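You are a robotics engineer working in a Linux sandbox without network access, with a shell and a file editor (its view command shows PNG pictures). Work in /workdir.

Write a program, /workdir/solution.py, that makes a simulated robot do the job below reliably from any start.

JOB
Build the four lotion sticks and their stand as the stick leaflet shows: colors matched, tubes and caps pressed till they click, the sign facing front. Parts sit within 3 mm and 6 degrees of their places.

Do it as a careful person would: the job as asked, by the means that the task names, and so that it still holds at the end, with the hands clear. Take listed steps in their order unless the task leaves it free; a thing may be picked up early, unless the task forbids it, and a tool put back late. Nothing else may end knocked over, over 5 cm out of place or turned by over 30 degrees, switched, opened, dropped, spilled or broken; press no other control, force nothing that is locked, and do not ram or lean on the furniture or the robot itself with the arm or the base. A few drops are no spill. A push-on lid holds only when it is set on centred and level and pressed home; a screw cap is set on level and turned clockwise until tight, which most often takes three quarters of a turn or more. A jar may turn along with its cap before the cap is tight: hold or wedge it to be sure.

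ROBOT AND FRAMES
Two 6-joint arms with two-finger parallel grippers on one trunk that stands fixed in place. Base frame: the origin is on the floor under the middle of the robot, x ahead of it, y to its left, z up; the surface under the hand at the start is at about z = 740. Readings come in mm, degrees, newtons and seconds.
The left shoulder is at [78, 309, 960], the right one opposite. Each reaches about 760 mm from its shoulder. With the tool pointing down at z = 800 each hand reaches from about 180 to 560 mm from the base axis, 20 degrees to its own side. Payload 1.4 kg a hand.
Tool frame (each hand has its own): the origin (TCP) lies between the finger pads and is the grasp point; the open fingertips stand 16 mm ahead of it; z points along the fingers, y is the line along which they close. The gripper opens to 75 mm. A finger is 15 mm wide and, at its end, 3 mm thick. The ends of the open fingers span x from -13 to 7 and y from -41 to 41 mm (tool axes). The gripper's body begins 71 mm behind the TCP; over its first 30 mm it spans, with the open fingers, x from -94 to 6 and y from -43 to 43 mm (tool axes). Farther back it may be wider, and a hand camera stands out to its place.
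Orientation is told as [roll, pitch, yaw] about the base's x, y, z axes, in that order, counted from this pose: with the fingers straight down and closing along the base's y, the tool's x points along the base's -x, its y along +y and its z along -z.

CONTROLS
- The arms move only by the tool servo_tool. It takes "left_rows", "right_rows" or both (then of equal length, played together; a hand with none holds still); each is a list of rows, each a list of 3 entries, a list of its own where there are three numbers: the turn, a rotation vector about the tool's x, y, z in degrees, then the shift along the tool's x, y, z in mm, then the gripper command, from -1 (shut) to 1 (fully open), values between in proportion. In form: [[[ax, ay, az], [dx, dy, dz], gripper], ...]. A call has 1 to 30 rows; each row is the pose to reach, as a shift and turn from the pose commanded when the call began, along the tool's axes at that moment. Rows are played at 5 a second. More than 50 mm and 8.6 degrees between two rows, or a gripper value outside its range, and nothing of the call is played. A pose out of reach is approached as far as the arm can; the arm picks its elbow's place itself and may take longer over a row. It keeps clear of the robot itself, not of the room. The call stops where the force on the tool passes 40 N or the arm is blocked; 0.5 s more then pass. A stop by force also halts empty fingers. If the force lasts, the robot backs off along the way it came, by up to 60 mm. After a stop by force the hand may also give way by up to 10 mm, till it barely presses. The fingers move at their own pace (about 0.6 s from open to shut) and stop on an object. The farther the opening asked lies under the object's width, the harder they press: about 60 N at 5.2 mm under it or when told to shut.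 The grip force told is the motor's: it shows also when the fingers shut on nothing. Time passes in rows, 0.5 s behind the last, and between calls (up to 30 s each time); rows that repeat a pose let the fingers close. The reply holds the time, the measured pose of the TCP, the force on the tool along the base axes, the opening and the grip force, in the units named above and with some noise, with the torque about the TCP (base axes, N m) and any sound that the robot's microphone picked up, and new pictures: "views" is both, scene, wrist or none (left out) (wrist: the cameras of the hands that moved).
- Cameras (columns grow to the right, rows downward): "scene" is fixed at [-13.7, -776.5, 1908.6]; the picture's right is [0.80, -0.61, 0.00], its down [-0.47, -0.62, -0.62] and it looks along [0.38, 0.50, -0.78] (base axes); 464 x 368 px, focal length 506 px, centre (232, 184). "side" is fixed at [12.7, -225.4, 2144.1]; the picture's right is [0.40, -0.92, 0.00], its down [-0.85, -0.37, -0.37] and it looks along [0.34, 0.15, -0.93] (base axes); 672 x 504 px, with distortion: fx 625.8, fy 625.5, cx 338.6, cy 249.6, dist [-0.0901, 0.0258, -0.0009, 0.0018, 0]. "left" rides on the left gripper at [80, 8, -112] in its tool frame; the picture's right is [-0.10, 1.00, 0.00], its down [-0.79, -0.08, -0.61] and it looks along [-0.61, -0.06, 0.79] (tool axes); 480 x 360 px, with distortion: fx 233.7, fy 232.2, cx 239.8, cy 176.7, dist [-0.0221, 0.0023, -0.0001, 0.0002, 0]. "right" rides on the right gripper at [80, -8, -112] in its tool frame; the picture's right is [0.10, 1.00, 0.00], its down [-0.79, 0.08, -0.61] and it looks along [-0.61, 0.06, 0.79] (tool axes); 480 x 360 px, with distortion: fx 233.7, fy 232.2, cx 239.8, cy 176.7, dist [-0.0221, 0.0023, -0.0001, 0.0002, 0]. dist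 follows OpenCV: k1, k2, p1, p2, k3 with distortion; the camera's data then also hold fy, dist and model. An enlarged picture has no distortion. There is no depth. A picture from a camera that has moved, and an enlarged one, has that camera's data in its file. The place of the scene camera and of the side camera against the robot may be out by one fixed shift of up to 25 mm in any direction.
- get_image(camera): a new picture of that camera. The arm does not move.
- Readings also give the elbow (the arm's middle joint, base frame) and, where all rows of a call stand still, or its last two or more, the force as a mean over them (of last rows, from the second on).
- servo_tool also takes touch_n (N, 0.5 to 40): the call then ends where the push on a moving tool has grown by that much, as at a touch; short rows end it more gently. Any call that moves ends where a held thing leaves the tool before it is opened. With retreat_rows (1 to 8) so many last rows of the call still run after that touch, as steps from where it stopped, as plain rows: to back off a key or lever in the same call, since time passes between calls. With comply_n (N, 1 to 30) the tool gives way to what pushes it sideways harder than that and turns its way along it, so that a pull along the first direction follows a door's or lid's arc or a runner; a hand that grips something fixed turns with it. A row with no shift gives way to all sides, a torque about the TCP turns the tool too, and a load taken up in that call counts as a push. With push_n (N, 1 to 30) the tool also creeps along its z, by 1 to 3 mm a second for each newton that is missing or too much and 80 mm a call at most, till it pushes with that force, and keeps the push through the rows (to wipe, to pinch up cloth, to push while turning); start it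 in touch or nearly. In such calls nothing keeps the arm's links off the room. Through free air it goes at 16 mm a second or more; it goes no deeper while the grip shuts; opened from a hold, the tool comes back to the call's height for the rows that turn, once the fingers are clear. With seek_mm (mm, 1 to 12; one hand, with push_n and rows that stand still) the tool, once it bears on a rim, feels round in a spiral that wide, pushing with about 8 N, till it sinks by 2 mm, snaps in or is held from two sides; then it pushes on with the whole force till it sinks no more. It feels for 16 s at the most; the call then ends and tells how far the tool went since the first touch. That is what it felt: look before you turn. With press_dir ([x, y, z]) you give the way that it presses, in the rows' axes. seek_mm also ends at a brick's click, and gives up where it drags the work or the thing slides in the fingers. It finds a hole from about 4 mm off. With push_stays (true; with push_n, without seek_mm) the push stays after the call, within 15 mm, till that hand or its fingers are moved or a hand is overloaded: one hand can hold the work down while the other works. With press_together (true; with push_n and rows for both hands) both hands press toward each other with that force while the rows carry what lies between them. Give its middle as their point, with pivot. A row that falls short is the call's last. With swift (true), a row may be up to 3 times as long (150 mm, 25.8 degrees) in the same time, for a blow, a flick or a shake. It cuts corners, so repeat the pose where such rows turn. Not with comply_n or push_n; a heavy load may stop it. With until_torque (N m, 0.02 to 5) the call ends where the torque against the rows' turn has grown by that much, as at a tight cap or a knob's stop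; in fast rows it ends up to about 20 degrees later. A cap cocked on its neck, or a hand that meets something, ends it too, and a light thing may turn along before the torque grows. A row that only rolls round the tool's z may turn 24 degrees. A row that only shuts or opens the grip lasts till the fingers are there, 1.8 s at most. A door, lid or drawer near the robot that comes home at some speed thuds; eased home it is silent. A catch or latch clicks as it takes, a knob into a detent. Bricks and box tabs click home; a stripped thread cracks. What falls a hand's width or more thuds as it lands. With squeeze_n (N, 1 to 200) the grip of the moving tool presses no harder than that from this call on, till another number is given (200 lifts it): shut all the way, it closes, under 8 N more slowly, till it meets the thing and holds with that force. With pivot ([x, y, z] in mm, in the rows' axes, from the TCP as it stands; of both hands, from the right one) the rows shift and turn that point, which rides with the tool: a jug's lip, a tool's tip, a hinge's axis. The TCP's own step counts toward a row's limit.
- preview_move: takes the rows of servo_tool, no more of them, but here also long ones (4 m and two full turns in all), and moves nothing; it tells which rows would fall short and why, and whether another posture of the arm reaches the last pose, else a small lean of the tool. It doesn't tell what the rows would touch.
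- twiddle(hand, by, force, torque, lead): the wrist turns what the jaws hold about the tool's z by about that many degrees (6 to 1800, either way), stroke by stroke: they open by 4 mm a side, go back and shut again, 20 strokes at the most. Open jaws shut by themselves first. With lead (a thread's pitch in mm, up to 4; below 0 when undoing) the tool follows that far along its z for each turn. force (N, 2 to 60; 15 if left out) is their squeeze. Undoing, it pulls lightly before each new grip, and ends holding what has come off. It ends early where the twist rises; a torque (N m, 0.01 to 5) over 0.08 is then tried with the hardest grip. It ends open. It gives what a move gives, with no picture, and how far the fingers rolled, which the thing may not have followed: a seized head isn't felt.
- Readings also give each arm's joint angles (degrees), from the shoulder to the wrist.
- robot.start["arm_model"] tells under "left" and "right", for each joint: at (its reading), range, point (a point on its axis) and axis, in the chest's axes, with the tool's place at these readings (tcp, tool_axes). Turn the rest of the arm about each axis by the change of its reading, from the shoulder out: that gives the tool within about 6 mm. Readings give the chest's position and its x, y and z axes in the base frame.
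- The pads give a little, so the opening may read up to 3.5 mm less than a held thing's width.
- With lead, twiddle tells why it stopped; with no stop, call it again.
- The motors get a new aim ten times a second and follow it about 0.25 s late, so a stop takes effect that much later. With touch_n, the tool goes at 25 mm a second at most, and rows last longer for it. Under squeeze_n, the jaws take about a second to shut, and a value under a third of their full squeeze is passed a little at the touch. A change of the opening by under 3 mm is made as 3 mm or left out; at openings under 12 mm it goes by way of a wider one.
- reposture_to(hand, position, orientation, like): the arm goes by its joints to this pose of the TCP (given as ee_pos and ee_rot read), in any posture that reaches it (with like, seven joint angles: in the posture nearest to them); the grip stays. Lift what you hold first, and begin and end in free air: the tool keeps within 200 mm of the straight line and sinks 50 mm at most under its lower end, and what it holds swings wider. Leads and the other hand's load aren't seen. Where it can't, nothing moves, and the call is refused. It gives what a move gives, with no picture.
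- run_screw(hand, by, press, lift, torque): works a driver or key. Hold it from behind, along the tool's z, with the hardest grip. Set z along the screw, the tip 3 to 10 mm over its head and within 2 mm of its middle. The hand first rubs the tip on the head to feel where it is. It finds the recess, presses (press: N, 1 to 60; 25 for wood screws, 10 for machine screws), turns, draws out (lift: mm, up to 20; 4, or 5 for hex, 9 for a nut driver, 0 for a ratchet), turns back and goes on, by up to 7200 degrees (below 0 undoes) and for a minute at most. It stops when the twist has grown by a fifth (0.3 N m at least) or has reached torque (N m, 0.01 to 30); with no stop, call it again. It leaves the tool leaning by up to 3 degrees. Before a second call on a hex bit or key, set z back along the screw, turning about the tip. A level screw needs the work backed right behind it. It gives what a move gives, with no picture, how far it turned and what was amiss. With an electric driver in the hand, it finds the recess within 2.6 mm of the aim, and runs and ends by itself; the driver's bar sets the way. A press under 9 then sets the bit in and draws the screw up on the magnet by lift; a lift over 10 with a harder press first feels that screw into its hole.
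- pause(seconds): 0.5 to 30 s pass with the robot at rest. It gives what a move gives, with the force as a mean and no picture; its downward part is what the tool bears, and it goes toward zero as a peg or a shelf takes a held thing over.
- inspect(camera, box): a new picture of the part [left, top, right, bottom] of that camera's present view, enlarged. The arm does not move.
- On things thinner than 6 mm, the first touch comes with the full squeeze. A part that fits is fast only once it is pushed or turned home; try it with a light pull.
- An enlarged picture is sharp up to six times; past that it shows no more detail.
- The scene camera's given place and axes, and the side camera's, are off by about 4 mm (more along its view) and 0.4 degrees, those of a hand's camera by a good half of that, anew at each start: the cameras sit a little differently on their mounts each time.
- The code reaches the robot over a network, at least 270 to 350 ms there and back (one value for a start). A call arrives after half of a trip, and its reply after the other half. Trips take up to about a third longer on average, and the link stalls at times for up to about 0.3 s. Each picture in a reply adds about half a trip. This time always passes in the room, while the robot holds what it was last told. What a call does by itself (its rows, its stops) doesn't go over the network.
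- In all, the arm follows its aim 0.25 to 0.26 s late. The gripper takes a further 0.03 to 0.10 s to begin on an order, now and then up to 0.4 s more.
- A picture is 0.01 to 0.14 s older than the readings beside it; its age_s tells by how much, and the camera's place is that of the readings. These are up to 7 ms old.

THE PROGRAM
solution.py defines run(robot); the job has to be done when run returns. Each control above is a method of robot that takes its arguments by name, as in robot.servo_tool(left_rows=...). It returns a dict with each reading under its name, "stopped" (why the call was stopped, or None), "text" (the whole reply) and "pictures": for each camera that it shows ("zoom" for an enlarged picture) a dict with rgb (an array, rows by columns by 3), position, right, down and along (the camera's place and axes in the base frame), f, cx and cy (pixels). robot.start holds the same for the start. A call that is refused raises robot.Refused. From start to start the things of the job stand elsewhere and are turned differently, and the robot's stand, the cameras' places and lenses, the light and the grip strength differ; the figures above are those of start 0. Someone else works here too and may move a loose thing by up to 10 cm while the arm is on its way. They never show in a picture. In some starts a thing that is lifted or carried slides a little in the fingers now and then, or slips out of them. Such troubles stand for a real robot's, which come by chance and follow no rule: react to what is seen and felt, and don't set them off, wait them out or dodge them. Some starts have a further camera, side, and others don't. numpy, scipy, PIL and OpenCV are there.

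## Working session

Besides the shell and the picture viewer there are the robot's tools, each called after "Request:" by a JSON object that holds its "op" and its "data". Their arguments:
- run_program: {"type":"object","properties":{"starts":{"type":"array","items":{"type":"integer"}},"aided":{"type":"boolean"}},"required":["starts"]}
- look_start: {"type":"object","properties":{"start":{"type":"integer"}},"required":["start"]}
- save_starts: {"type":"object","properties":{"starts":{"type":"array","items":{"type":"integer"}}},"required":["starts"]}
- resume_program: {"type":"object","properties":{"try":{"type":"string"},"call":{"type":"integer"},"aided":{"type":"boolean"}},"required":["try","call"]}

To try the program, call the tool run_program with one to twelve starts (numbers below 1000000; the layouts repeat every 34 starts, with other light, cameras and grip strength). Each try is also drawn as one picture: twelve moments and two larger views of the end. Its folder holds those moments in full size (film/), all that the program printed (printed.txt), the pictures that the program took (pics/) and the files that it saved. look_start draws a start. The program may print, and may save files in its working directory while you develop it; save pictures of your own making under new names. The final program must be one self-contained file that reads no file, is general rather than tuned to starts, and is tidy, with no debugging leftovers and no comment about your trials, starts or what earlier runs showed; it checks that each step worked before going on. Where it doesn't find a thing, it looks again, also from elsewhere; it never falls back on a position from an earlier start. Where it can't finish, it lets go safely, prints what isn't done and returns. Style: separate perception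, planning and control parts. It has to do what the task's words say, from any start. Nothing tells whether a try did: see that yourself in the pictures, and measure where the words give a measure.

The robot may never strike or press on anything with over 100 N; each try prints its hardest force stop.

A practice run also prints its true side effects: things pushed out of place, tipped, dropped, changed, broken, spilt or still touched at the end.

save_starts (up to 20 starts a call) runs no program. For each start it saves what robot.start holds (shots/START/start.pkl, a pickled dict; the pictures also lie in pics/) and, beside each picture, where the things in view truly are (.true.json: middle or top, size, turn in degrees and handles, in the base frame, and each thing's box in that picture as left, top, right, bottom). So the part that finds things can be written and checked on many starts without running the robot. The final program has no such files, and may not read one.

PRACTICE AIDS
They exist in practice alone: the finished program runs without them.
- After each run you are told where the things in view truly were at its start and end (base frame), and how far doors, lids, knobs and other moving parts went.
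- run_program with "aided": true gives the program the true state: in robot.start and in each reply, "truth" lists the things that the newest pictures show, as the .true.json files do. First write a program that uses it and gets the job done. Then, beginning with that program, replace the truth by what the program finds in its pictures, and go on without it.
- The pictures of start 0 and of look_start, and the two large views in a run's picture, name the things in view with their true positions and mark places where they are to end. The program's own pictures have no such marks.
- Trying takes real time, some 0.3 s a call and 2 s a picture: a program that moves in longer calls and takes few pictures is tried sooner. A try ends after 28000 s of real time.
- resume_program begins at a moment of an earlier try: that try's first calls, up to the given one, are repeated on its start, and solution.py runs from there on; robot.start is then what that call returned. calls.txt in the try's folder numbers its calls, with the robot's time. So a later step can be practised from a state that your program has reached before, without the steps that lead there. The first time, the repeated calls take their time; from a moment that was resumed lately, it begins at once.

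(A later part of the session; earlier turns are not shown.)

View /tmp/m.png

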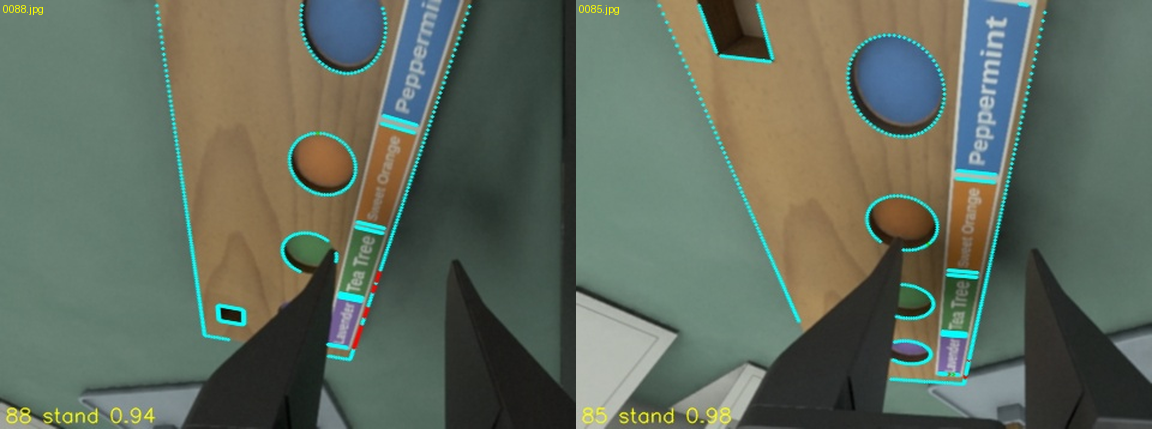

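```bash
cd /workdir && grep -H "stopped in row" runs/02[3-9]_*/dev.txt runs/030_*/dev.txt | cut -c1-250; for f in runs/02[3-6]_*/dev.txt runs/030_*/dev.txt; do echo $f $(awk '/squeeze_n=200/&&!s{s=1} s&&/push_n=2/{gsub(/.*at \[ */,""); printf "%s/%s ", $3, $(NF-1)} /DRAGGED/{exit}' $f); done | cut -c1-220
```

```text
runs/023_start3/dev.txt:[49 73s]   R n=8 [-70.7   1.6  -0.6] push_n=2 err [37.6  6.5  6.2] at [466.4 -22.7 784.8] F [-1.8 -1.2 -0.6] w 0.0 38.8 stopped in row 8 (right hand): the held thing left the tool; the commanded pose is now the stopped in row 
runs/023_start3/dev.txt:[64 102s]   R n=7 [-39.4   9.5  -6.1] push_n=2 err [ 32.6 -10.8   7.5] at [312.4 -26.3 786.5] F [-0.6 -1.6 -1.3] w 0.0 36.9 stopped in row 1 (right hand): the held thing left the tool; the commanded pose is now the stopped in 
runs/023_start7/dev.txt:[54 78s]   R n=3 [13.2 16.8 -2.9] push_n=2 err [-8.  -3.5  5. ] at [274.2 -20.3 783.9] F [-0.8 -0.4  1.6] w 0.0 29.3 stopped in row 3 (right hand): the held thing left the tool; the commanded pose is now the stopped in row 3 (
runs/024_start10/dev.txt:[94 184s]   R n=3 [20.5 18.5  0.4] push_n=2 err [-12.2 -15.2   1.5] at [242.   -1.2 784.7] F [ 0.  -0.4  1.3] w 0.0 37.4 stopped in row 3 (right hand): the held thing left the tool; the commanded pose is now the stopped in ro
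runs/024_start12/dev.txt:[54 92s]   R n=5 [0. 0. 0.] push_n=1 comply_n=1 err [-4.9 15.6  2.5] at [262.3   3.6 787.9] F [ 0.6  2.4 -0.1] w 0.0 39.5 stopped in row 1 (right hand): the held thing left the tool; the commanded pose is now the stopped in r
runs/026_start10/dev.txt:[66 87s]   R n=5 [0. 0. 0.] push_n=1 comply_n=1 err [ 1.9 14.9  5.2] at [278.1   2.9 789.7] F [ 0.2  0.3 -0.9] w 0.0 37.1 stopped in row 5 (right hand): the held thing left the tool; the commanded pose is now the stopped in r
runs/030_start17/dev.txt:[70 87s]   R n=6 [-17.1  40.7  -5.2] push_n=2 err [ 13.3 -35.2   6.8] at [ 237.8 -158.4  787.8] F [-0.9 -1.1  2.9] w 0.0 40.8 stopped in row 4 (right hand): the force on the tool passed its limit at 63 N (the reading stops so
runs/030_start17/dev.txt:[551 809s]   L n=13 [-109.5 -265.7  -48.2] err [ 5.5  6.5 76.9] at [ 190.4   92.8 1029.7] F [-1.1 -0.4 -2.8] w 75.0 0.1 stopped in row 12 (left hand): the arm was blocked; the commanded pose is now the measured the left forea
runs/030_start17/dev.txt:[553 810s]   L n=4 [  9.   31.  -21.9] err [ -4.5 -22.3  16. ] at [ 194.6  101.6 1023.9] F [ 3.5 -1.   1.9] w 75.0 0.0 stopped in row 3 (left hand): the arm was blocked (forearm on something outside); the comm the left forear
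runs/023_start1/dev.txt 779.8]/27.7 783.4]/26.9 781.6]/27.7 783./28.1 784./27.7 787.3]/27.3
runs/023_start18/dev.txt 780./27.2 783.3]/26.6 784.1]/26.6 786.6]/26.0
runs/023_start3/dev.txt 784.8]/measured
runs/023_start7/dev.txt 779./26.5 781./26.2 781.9]/25.9 783.9]/measured
runs/024_start0/dev.txt 780.4]/27.0 781.7]/26.4 782.9]/26.2 784.6]/26.0 786.3]/26.0
runs/024_start10/dev.txt 778.5]/26.4 780.3]/26.0 781.4]/26.0 782.1]/26.0 783.9]/26.0
runs/024_start11/dev.txt
runs/024_start12/dev.txt 781.8]/26.7 781.4]/26.4 780.6]/26.8 785.5]/26.3
runs/024_start13/dev.txt 780.1]/25.9 781.6]/25.9 781.1]/25.9 781.6]/25.9 781.2]/0.0
runs/024_start2/dev.txt 780.1]/27.0 781.3]/26.8 781.7]/26.8 782.4]/26.8 784./26.5
runs/024_start4/dev.txt
runs/024_start5/dev.txt 782.4]/26.6 781.6]/26.2 783.2]/26.2 782.8]/26.2 782./26.6
runs/024_start8/dev.txt
runs/024_start9/dev.txt 780./27.0 781./26.6 784.3]/26.6 782.5]/26.6
runs/026_start0/dev.txt 783.1]/26.8 783.5]/26.4 784.4]/26.6 785.1]/26.4 783.4]/26.4 783.6]/26.4 783.5]/26.4
runs/026_start10/dev.txt 783.6]/27.0 783.9]/26.6 783.4]/27.0 784.7]/26.4 784.8]/26.2 786.3]/26.0 785.5]/25.8
runs/026_start11/dev.txt 779.9]/26.8 781.1]/26.5 781.7]/26.5 783.7]/26.5 784./26.0 783.6]/26.0 783.3]/26.0 783.6]/26.0
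runs/026_start13/dev.txt 779.3]/25.9 780.2]/25.9 780./25.9 780.7]/25.9 781./0.0 781.2]/0.0 781.2]/0.0 781.2]/0.0 781.2]/0.0
runs/026_start4/dev.txt 778.9]/26.7 781.5]/26.4 783.3]/26.0 783.2]/26.0 782.7]/26.0 782.1]/26.0 780.9]/26.0
runs/026_start8/dev.txt 782.8]/27.4 784.6]/27.0 784.2]/27.4 788.8]/26.6 785.1]/26.6 785.4]/26.6 785.4]/26.6 785.1]/26.6
runs/030_start14/dev.txt 782.7]/27.2 785.7]/26.4 786.8]/26.4 786.6]/26.4 787.8]/26.2 787.2]/26.0 787.1]/26.0 787./26.4 787.2]/26.0
runs/030_start15/dev.txt 778.5]/27.8 782.4]/27.2 780.7]/28.2 781.9]/27.5 781.4]/27.2 781.1]/27.2 780.9]/27.2 780.9]/27.2
runs/030_start16/dev.txt 779.9]/27.3 781./27.3 781.9]/27.3 782.2]/27.3 781.7]/26.9 781.3]/26.9 781.3]/26.9 781.3]/26.9
runs/030_start17/dev.txt 780.6]/27.6 783.3]/27.0 783.4]/26.7 786.2]/26.7 787.8]/the
runs/030_start19/dev.txt 781.3]/27.0 781.7]/26.7 781.2]/27.3 785.7]/26.7 783.6]/27.0 784./27.0 783.3]/26.7 783.3]/26.7 783.4]/26.7
runs/030_start6/dev.txt 784.4]/26.9 784.8]/26.6 784.8]/26.9 785.5]/27.2 785.9]/26.6 786.4]/26.6 785.9]/26.3 785.8]/26.3
```

```bash
cd /workdir && awk '/===== sign/{c++} c>=1' runs/030_start15/dev.txt | grep -v "  fit.*(8)" | cut -c1-190 | head -120
```

```text
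[810 1172s] ===== sign right tilt 14 headings 96 89
[812 1178s]   L n=11 [ 53.9 304.5  93.1] err [ 1.5  1.2 -0.2] at [291.9 350.3 999.9] F [ 0.8 -0.1  0.7] w 74.9 0.0 
[814 1184s]   R n=18 [ 259.3 -368.1  -69.4] err [-1.3 -0.7  2.2] at [ 577.6 -449.1  847.2] F [-9.4  3.2 -0.9] w 26.2 0.1 
[815 1184s]   fit590 Sig:0.19 (1) seen 0.78 [-5.5 -0.4 -1.3  0.1  0.4 -0. ] [ 1.  -0.2  0.  -0.   0.1  0.1]
[815 1184s]   fit591 Sig:0.34 (1) seen 0.63 [-1.6  0.  -0.4  0.   0.1  0.1] [15.4  0.2  0.  -0.   0.  -2.2]
[815 1184s] TROUBLE the sign isn't where it was ['place', 'g', 'assemble', 'g', 'take', 'approach']
[816 1187s]   R n=9 [-19.6   5.5  69.9] err [ 1.2 -1.4 -1.9] at [ 559.6 -444.9  915.2] F [ 4.6 -1.6  0.5] w 26.2 0.1 
[816 1187s] SAVED recover816 after call 816
[816 1187s] LOCATE sign [ 585.1 -435.3  775.1]
[817 1187s]   fit592 Sta:0.77 bDia:0.17 bTub:0.55 bCap:0.17 (5) seen 0.22 [ 0.3 -1.   0.6  0.3  0.9  1.1] [ 0.6  0.4 -0.1  0.  -0.   0.1]
[817 1187s]   fit593 Sta:0.51 bTub:0.33 (2) seen 0.23 [ 0.1 -0.3  0.2  0.3  0.4  0.3] [ 0.2 -0.  -0.   0.  -0.   0. ]
[818 1187s]   fit594 Sig:0.81 (1) seen 0.61 [ 0.1  0.2  0.3 -0.1  0.1  0. ] [ 0.5 -2.7 -0.1 -0.  -0.  -0.1]
[818 1187s]   fit595 Sig:0.81 (1) seen 0.61 [ 0.1  0.2  0.4 -0.1  0.1  0. ] [ 0.5 -3.1 -0.1  0.  -0.  -0.1]
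[818 1187s]   fit596 Sig:0.80 (1) seen 0.35 [-0.   1.1  0.3 -0.1  0.1  0. ] [  8.9 -34.7  -0.1  -0.   -0.    6. ]
[818 1187s]   fit597 Sig:0.82 (1) seen 0.49 [ 0.8  0.9  0.5 -0.1  0.   0.1] [ -3.4 -21.2  -0.1   0.   -0.   -6. ]
[818 1187s]   fit598 Sig:0.16 (1) seen 0.48 [ 0.2  0.9  0.  -0.  -0.   0. ] [  3.4 -29.   -0.   -0.   -0.    0.1]
[818 1187s] find sign True [ 605.4 -463.9  745. ] 0
[818 1187s] ===== sign right tilt 14 headings 96 89
[820 1194s]   R n=4 [ 38.1 -35.2 -68.7] err [-0.8  0.6  2.4] at [ 596.4 -478.1  847.3] F [-6.6  2.6 -0.1] w 26.2 0.0 
[821 1194s]   fit599 Sig:0.68 (1) seen 0.78 [-0.7 -0.1  0.9 -0.   0.   0.1] [ 1.2  0.6 -0.1  0.  -0.1  0.1]
[822 1196s]   R n=3 [  6.6   6.3 -24.9] err [-1.2  1.3 -0. ] at [ 600.9 -471.   823.1] F [ 3.4 -1.   0.1] w 26.2 0.0 
[823 1196s]   fit600 Sig:0.67 (1) seen 0.78 [-0.3  0.1  0.9 -0.  -0.  -0.1] [ 0.3  0.3 -0.1  0.  -0.   0.1]
[824 1198s]   R n=2 [  4.2   3.2 -16. ] err [ 0.8  0.4 -0.2] at [ 605.7 -467.7  807.6] F [-4.8  2.   0.5] w 26.2 0.1 
[825 1200s]   R n=1 [ 0.2  1.2 -5.4] err [ 0.9  1.3 -1.6] at [ 606.8 -465.4  800.6] F [-7.9  2.3  0.1] w 26.2 0.0 
[826 1200s]   R n=1 [-0.9 -1.3  1.7] err [ 0.3  0.1 -1.7] at [ 606.2 -466.5  800.6] F [-4.6  1.7 -0.1] w 26.2 0.1 
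[827 1202s]   R n=1 [-0.4 -0.1  1.7] err [-0.4  0.3 -0.3] at [ 605.5 -466.3  801.6] F [ 6.5 -1.6 -0.1] w 26.2 0.1 
[828 1205s]   R n=2 [0. 0. 0.] squeeze_n=12 err [-2.9 -0.7  0. ] at [ 602.6 -467.   801.9] F [ 6.  -3.3  1. ] w 4.2 12.0 
[829 1207s]   R n=5 [-19.7  -2.5  -2. ] err [15.   0.   4.1] at [ 598.  -469.3  804.4] F [ 8.2 -1.1 -0.1] w 3.8 10.4 
[830 1209s]   R n=7 [-0.1  0.  40. ] err [-9.3 -0.8 -1.4] at [ 588.8 -469.8  843.8] F [-4.2  2.3  0.2] w 3.8 10.1 
[831 1210s]   R n=2 [0. 0. 0.] squeeze_n=40 err [-2.  -0.2 -3.9] at [ 586.8 -469.9  840.1] F [ 5.4 -1.4 -0.1] w 3.2 53.0 
[832 1210s]   fit601 Sig:0.78 sPos:0.00 bTub:0.00 bDia:0.00 (4) seen 0.38 [ 0.  0.  0. -0.  0. -0.] [-0.1 -0.1  0.6 -0.1 -0.2 -0.3]
[832 1210s]   fit602 Sig:0.78 (1) seen 0.38 [ 0.  0.  0. -0.  0. -0.] [-0.1 -0.1  0.6 -0.1 -0.2 -0.3]
[832 1210s] held [10.4 -0.1 55.4] [ 0.1  0.1 -0.2] 3.2
[834 1216s]   R n=21 [-259.3  493.1  159.1] err [-1.5 -2.2  1.2] at [ 337.9  -10.2 1001.9] F [-1.2 -1.8 -1.4] w 3.2 53.1 
[835 1216s]   fit604 Sta:0.97 oTub:0.79 gTub:0.63 oCap:0.76 (5) seen 0.25 [-0.3  0.9  0.1 -0.1 -0.   0.1] [ 0.1 -0.1 -0.2  0.   0.  -0. ]
[836 1216s] come sign 110 [-0.7 -1.1 93.5] [ 0.1 -0.   0.4] grasp [ 9.8 -0.  55.6] F [-1.2 -1.8 -1.4] lean 0.0 lean 0.0
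[838 1223s]   L n=12 [-116.2 -304.8   40.5] err [-4.9  0.6 -1.6] at [ 160.7   43.1 1038.9] F [0.2 0.6 1.1] w 74.9 0.0 
[839 1223s]   fit608 Sta:0.87 oCap:0.77 gCap:0.85 bCap:0.76 (5) seen 0.06 [-0.9 -0.5  1.1  0.1  0.2 -0.1] [ 0.1  0.2  0.2 -0.  -0.  -0. ]
[840 1223s]   fit610 Sig:0.68 Sta:0.87 oCap:0.77 gCap:0.84 (7) seen 0.89 [-0.3 -0.3  0.1  0.  -0.   0. ] [0.  6.6 3.4 0.5 0.1 0.1]
[841 1223s] add_eye sign 221 [-0.3  5.1 96.8] [0.5 0.1 0.4] grasp [ 3.2 -0.  54.3] F [0.2 0.6 1.1] lean 0.0 lean 0.0
[842 1228s]   R n=3 [  0.4  -4.7 -15.9] err [ 0.4  1.7 -1.8] at [338.9 -12.2 984.7] F [3.6 3.9 1.7] w 3.2 53.0 
[844 1228s] come sign 221 [ 0.1  0.9 79.1] [0.2 0.1 0. ] grasp [ 3.8  0.  54.2] F [3.6 3.9 1.7] lean 0.0 lean 0.0
[845 1232s]   R n=4 [ -0.1  -0.6 -19.2] err [0.4 1.1 0.2] at [338.9 -12.1 966. ] F [2.4 3.1 1.6] w 3.2 52.7 
[846 1234s]   R n=8 [-0.4 -1.  -7.6] err [ 0.4 -0.5  0.7] at [338.9 -13.6 959. ] F [1.  2.6 0.5] w 3.2 53.3 
[848 1234s] aim sign 221 [ 0.6 -1.  53.3] [-0.2  0.  -0.3] grasp [ 3.9 -0.  54.2] F [1.  2.6 0.5] lean 0.0 lean 0.0
[849 1238s]   R n=8 [-0.6  0.8 -0.8] err [ 0.3 -0.5 -0.2] at [338.8 -13.5 958. ] F [2.2 2.2 0.9] w 3.2 52.8 
[851 1238s] aim sign 221 [ 0.7 -0.4 52.3] [-0.2 -0.3 -0.1] grasp [ 3.8 -0.  54.2] F [2.2 2.2 0.9] lean 0.0 lean 0.0
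[852 1242s]   R n=5 [ 0.   0.  -6.1] err [-0.  4.  2.] at [339.   -9.4 953.4] F [3.3 3.4 3.2] w 3.2 53.1 
[854 1242s] dip sign 221 [ 1.4  2.7 48. ] [ 1.1 -0.6  0.1] grasp [ 3.1 -0.1 54.3] F [3.3 3.4 3.2] lean 1.9 lean 0.2
[855 1246s]   R n=3 [-0.  -0.   8.1] err [-1.1 -2.  -1.2] at [338.  -11.2 960.7] F [-3.1 -3.7 -1.6] w 3.2 53.3 
[857 1246s] enter sign 221 [ 0.3  4.7 55.2] [ 0.7 -0.4 -0. ] grasp [ 1.4 -0.1 54.7] F [-3.1 -3.7 -1.6] lean 0.3 lean 0.2
[858 1250s]   R n=8 [ 0.2 -4.1 -3. ] err [ 0.2 -2.  -1. ] at [338.2 -17.2 957.6] F [0.6 2.  1.2] w 3.2 53.2 
[860 1250s] aim sign 221 [-0.3 -3.  51.6] [-0.8  0.1 -0.2] grasp [ 1.7 -0.1 54.9] F [0.6 2.  1.2] lean 0.0 lean 0.0
[861 1254s]   R n=8 [0.1 2.1 1.2] err [ 0.2 -0.  -1. ] at [338.6 -15.3 957.3] F [3.9 4.  0. ] w 3.2 53.0 
[863 1254s] aim sign 221 [ 0.8 -0.1 51.2] [-0.1 -0.4  0.1] grasp [ 1.2 -0.1 54.9] F [3.9 4.  0. ] lean 0.0 lean 0.0
[864 1258s]   R n=8 [-0.2 -0.1  0.7] err [0.2 0.2 0.9] at [338.8 -15.4 958.7] F [3.  3.1 1.1] w 3.2 53.0 
[866 1258s] aim sign 221 [ 0.1  0.1 52.7] [-0.1 -0.1 -0.1] grasp [ 1.4 -0.2 55. ] F [3.  3.1 1.1] lean 0.0 lean 0.0
[867 1262s]   R n=5 [ 0.   0.  -6.4] err [0.8 3.9 1.8] at [339.3 -11.5 953.6] F [2.  3.4 2.4] w 3.2 53.1 
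[869 1262s] dip sign 221 [ 1.8  4.5 48.2] [ 1.1 -0.3  0. ] grasp [ 0.2 -0.2 55.1] F [2.  3.4 2.4] lean 1.4 lean 0.2
[870 1266s]   R n=3 [-0.  -0.   8.1] err [-0.6 -1.4 -0.9] at [338.8 -12.6 961.1] F [-4.2 -3.6 -1.2] w 3.2 52.3 
[872 1266s] enter sign 221 [ 0.7  7.5 56. ] [ 0.9 -0.1  0. ] grasp [-2.1 -0.2 55.5] F [-4.2 -3.6 -1.2] lean 0.3 lean 0.1
[874 1269s]   L n=2 [6.3 0.9 0.9] err [-0.1  0.1 -0.1] at [ 165.6   42.9 1040.4] F [-1.2 -1.7  0.7] w 74.9 0.0 
[875 1269s]   fit644 Sta:0.85 oCap:0.77 gCap:0.83 bTub:0.52 (7) seen 0.05 [-0.3 -0.1  0.1 -0.   0.  -0.1] [ 0.   0.1  0.1 -0.   0.   0. ]
[876 1269s]   fit646 Sig:0.68 Sta:0.86 gCap:0.83 oCap:0.78 (7) seen 0.94 [-0.  0.  0.  0. -0. -0.] [ 0.7  0.2 -0.3 -0.  -0.1 -0. ]
[877 1269s] add_eye sign 221 [ 0.6  8.1 56.1] [ 0.9 -0.1  0.1] grasp [-2.5 -0.2 55.8] F [-1.2 -1.7  0.7] lean 0.0 lean 0.0
[878 1275s]   R n=8 [-0.3 -7.4 -3.8] err [-1.  -2.1 -0.4] at [337.3 -21.7 958.4] F [1.9 2.4 0. ] w 3.2 53.3 
[879 1275s]   fit650 Sig:0.71 Sta:0.86 oCap:0.79 gCap:0.83 (7) seen 0.94 [ 0.   0.2  0.1  0.  -0.   0. ] [ 0.1 -0.6 -0.8 -0.1 -0.1 -0. ]
[880 1275s] aim sign 221 [-2.1 -3.1 51.8] [-0.7  0.5 -0.1] grasp [-2.3 -0.2 55.9] F [1.9 2.4 0. ] lean 0.0 lean 0.0
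[881 1280s]   R n=8 [1.5 2.5 1.1] err [-0.  -0.3  0.1] at [338.4 -19.7 958.6] F [1.9 2.2 1.1] w 3.2 53.2 
[882 1280s]   fit654 Sig:0.69 Sta:0.86 oCap:0.79 gCap:0.83 (7) seen 0.94 [ 0.  -0.  -0.1  0.  -0.   0. ] [ 1.1  0.5  0.1  0.1 -0.1 -0. ]
[883 1280s] aim sign 221 [ 0.7  0.4 52.8] [ 0.1 -0.2 -0.1] grasp [-2.8 -0.2 56. ] F [1.9 2.2 1.1] lean 0.0 lean 0.0
[884 1284s]   R n=5 [ 0.   0.  -6.5] err [1.5 4.5 1.9] at [340.5 -15.1 953.5] F [3.1 3.  3. ] w 3.2 53.0 
[885 1284s]   fit658 Sig:0.74 Sta:0.85 gCap:0.83 oCap:0.79 (7) seen 0.94 [-0.1 -0.2 -0.1 -0.   0.   0. ] [ 0.8  1.4 -0.3  0.  -0.1 -0. ]
[886 1284s] dip sign 221 [ 2.8  5.2 47.8] [ 1.3 -0.6  0.3] grasp [-4.4 -0.2 56.4] F [3.1 3.  3. ] lean 1.7 lean 0.2
[887 1287s]   R n=3 [-0. -0.  8.] err [-1.4 -1.  -0.7] at [339.3 -16.2 961. ] F [-2.  -3.1 -2. ] w 3.2 52.6 
[888 1287s]   fit662 Sig:0.80 Sta:0.86 gCap:0.83 oCap:0.80 (7) seen 0.94 [-0.4 -0.3 -0.1 -0.  -0.  -0.1] [ 2.5  6.4 -0.4  0.1  0.1  0.2]
[889 1287s] enter sign 221 [ 3.  14.  55.3] [ 1.  -0.3  0.3] grasp [-12.1  -0.2  58. ] F [-2.  -3.1 -2. ] lean 0.2 lean 0.1
[890 1292s]   R n=8 [ -2.3 -13.3  -3. ] err [-0.7 -2.2 -0.8] at [336.7 -31.4 958.1] F [3.7 4.  1.4] w 3.2 53.0 
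[891 1292s]   fit666 Sig:0.89 Sta:0.86 oCap:0.81 gCap:0.84 (7) seen 0.94 [ 0.1 -1.   0.2  0.   0.1  0.1] [-1.9  3.3  0.  -0.3 -0.3 -0.1]
[892 1292s]   fit669 fPos:0.62 Sta:0.72 pCap:0.75 gCap:0.72 (5) seen 0.09 [ 0.  -0.1  0.1 -0.   0.   0. ] [ 0.  0.  0. -0.  0.  0.]
[892 1292s]   fit671 sPos:0.25 Sta:0.72 bCap:0.73 oCap:0.78 (7) seen 0.10 [-0.1 -0.2 -0.   0.  -0.   0. ] [ 0.1 -0.  -0.   0.   0.1 -0.1]
[892 1292s]   fit673 sPos:0.50 Sta:0.72 bCap:0.73 oCap:0.78 (7) seen 0.16 [ 0.  -0.2  0.   0.   0.   0. ] [ 0.2  0.1 -0.9 -0.3  2.  -0.4]
[892 1292s] aim sign 221 [-2.6  0.3 51.6] [-0.8  0.2 -0.3] grasp [-14.2  -0.3  58.5] F [3.7 4.  1.4] lean 0.0 lean 0.0
[893 1298s]   R n=8 [ 2.8 -1.3  0.9] err [ 2.5 -1.5  1. ] at [340.3 -32.9 959.5] F [-0.3  0.7  0.7] w 3.2 53.3 
[894 1298s]   fit675 Sig:0.90 Sta:0.86 oCap:0.82 gCap:0.84 (7) seen 0.94 [ 0.  -0.2  0.2 -0.   0.   0. ] [-0.9 -0.1 -0.9 -0.4 -0.2 -0.1]
[895 1298s]   fit678 fPos:0.52 Sta:0.75 pCap:0.74 pTub:0.52 (6) seen 0.06 [ 0.1 -0.   0.  -0.   0.   0. ] [ 0.  0.  0.  0. -0.  0.]
[895 1298s]   fit680 sPos:0.61 Sta:0.74 bCap:0.75 oCap:0.77 (7) seen 0.11 [-0.  -0.2 -0.1  0.  -0.   0. ] [ 0.1  0.   0.2 -0.   0.1 -0.1]
[895 1298s] aim sign 222 [ 2.1 -2.  52.3] [-0.3 -0.4 -0. ] grasp [-15.   -0.3  58.9] F [-0.3  0.7  0.7] lean 0.0 lean 0.0
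[896 1303s]   R n=8 [-1.8  1.8  0.1] err [-0.2  0.1 -1.5] at [337.9 -32.  957.3] F [4.  4.5 0.9] w 3.2 53.1 
[897 1303s]   fit682 Sig:0.90 Sta:0.86 oCap:0.80 gCap:0.83 (7) seen 0.94 [-0.  -0.   0.1 -0.   0.   0. ] [ 0.6  0.3  0.9  0.1 -0.2 -0.1]
[898 1303s]   fit685 fPos:0.59 Sta:0.75 pCap:0.74 pTub:0.53 (6) seen 0.08 [ 0.1 -0.   0.   0.   0.  -0. ] [0. 0. 0. 0. 0. 0.]
[898 1303s]   fit687 sPos:0.63 Sta:0.75 bCap:0.79 oCap:0.76 (7) seen 0.10 [ 0.  -0.1 -0.   0.  -0.  -0. ] [ 0.1 -0.   0.1 -0.   0.1 -0. ]
[898 1303s] aim sign 222 [ 0.8  0.4 51.8] [ 0.1 -0.2  0.2] grasp [-15.3  -0.3  58.9] F [4.  4.5 0.9] lean 0.0 lean 0.0
[899 1308s]   R n=8 [-0.4 -0.1  0.4] err [-1.3 -0.6 -0.7] at [337.  -32.9 957.8] F [2.3 2.6 1.3] w 3.2 53.4 
[900 1308s]   fit689 Sig:0.88 Sta:0.85 oCap:0.81 gCap:0.83 (7) seen 0.94 [ 0.1  0.   0.1  0.  -0.   0.1] [-0.8  0.2 -0.  -0.2 -0.1 -0.1]
[901 1308s]   fit692 fPos:0.62 Sta:0.74 pCap:0.73 pTub:0.51 (6) seen 0.09 [ 0. -0.  0. -0.  0.  0.] [ 0.1 -0.   0.   0.   0.   0. ]
[901 1308s]   fit694 sPos:0.46 Sta:0.73 bCap:0.74 oCap:0.78 (7) seen 0.14 [-0.1  0.  -0.   0.  -0.   0. ] [ 0.1 -0.   0.   0.   0.1 -0.1]
[901 1308s]   fit696 sPos:0.58 Sta:0.73 bCap:0.75 oCap:0.79 (7) seen 0.14 [ 0. -0. -0.  0.  0.  0.] [ 0.1 -0.   1.4  0.2  0.5 -0.1]
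[901 1308s] aim sign 222 [-2.4  0.1 51.5] [ 0.   0.3 -0.4] grasp [-15.4  -0.3  59.1] F [2.3 2.6 1.3] lean 0.0 lean 0.6
[902 1314s]   R n=8 [ 2.4 -0.1  1.1] err [0.  1.  2.6] at [339.  -32.  961.3] F [0.3 0.2 0.6] w 3.2 52.7 
[903 1314s]   fit698 Sig:0.89 Sta:0.86 oCap:0.82 gCap:0.84 (7) seen 0.94 [ 0.1 -0.  -0.1 -0.  -0.   0. ] [-0.4  0.3  1.   0.1 -0.1 -0.1]
[904 1314s]   fit701 fPos:0.62 Sta:0.75 pCap:0.69 pTub:0.51 (6) seen 0.09 [ 0.1 -0.   0.1  0.   0.   0. ] [ 0.1 -0.   0.   0.   0.   0. ]
[904 1314s]   fit703 sPos:0.56 Sta:0.75 bCap:0.77 oCap:0.77 (7) seen 0.09 [ 0.1 -0.  -0.   0.   0.   0. ] [ 0. -0.  0.  0.  0.  0.]
[904 1314s] aim sign 222 [ 0.8  0.9 55.9] [ 0.1 -0.1  0.5] grasp [-15.5  -0.3  59. ] F [0.3 0.2 0.6] lean 0.0 lean 0.0
[905 1320s]   R n=8 [-0.5 -0.5 -2.1] err [-0.1  0.8 -0.7] at [338.3 -31.7 959.3] F [1.1 0.5 0.9] w 3.2 53.2 
[906 1320s]   fit705 Sig:0.89 Sta:0.86 gCap:0.84 oCap:0.82 (7) seen 0.94 [ 0. -0.  0. -0. -0.  0.] [-0.3  0.1  0.2 -0.  -0.1 -0.1]
[907 1320s]   fit708 fPos:0.61 Sta:0.75 pCap:0.72 pTub:0.50 (6) seen 0.09 [ 0.1 -0.   0.  -0.   0.   0. ] [ 0.1 -0.   0.   0.   0.   0. ]
[907 1320s]   fit710 sPos:0.65 Sta:0.74 bCap:0.78 oCap:0.76 (7) seen 0.08 [ 0.   0.  -0.1  0.  -0.   0. ] [ 0.1 -0.   0.   0.   0.  -0.1]
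[907 1320s] aim sign 222 [ 0.3  1.1 53.2] [ 0.  -0.  -0.1] grasp [-15.5  -0.3  59. ] F [1.1 0.5 0.9] lean 0.0 lean 0.0
[908 1324s]   R n=5 [ 0.   0.  -6.8] err [-0.4 -1.8 -1.6] at [337.9 -33.6 951.1] F [2.3 2.7 0.6] w 3.2 53.2 
[909 1324s]   fit712 Sig:0.92 Sta:0.84 oCap:0.83 gCap:0.85 (7) seen 0.90 [ 0.1 -0.1  0.  -0.  -0.   0. ] [-0.8  0.4 -0.5 -0.2 -0.1 -0.1]
[910 1324s]   fit715 fPos:0.57 Sta:0.77 pCap:0.71 pTub:0.53 (6) seen 0.08 [ 0.1  0.  -0.  -0.   0.   0. ] [ 0.1  0.  -0.   0.   0.   0. ]
[910 1324s]   fit717 sPos:0.70 Sta:0.77 bCap:0.81 oCap:0.75 (7) seen 0.18 [ 0.   0.1  0.  -0.   0.   0. ] [ 0.1 -0.1 -0.2  0.3  0.3  0. ]
[910 1324s] dip sign 222 [ 0.  -0.4 44.2] [-0.3  0.2 -0.5] grasp [-15.7  -0.3  59.4] F [2.3 2.7 0.6] lean 0.7 lean 0.2
[911 1329s]   R n=5 [  0.1   0.1 -13.5] err [0.5 1.2 1.5] at [338.2 -32.3 938.5] F [1.7 1.7 1.4] w 3.2 53.0 
[912 1329s]   fit719 Sig:0.93 Sta:0.86 gCap:0.85 oCap:0.83 (7) seen 0.83 [ 0.1 -0.1 -0.3 -0.   0.   0. ] [-0.2 -0.2  0.9  0.  -0.1 -0. ]
[913 1329s]   fit722 fPos:0.51 Sta:0.78 pCap:0.71 pTub:0.57 (6) seen 0.06 [ 0.  0.  0. -0.  0.  0.] [ 0.  0.  0.  0. -0.  0.]
[913 1329s]   fit724 sPos:0.69 Sta:0.78 bCap:0.79 oCap:0.76 (7) seen 0.18 [ 0.   0.  -0.1  0.  -0.  -0. ] [ 0.1 -0.1  0.1  0.2  0.1  0. ]
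[913 1329s] lower sign 322 [ 0.8  0.5 32.6] [ 0.1 -0.2 -0.1] grasp [-15.7  -0.2  58.9] F [1.7 1.7 1.4] lean 0.5 lean 0.1
[914 1334s]   R n=5 [ -0.5  -0.3 -13.9] err [ 0.5 -0.4  1.2] at [338.4 -33.3 925.8] F [-0.4  0.3  0.8] w 3.2 53.3 
```

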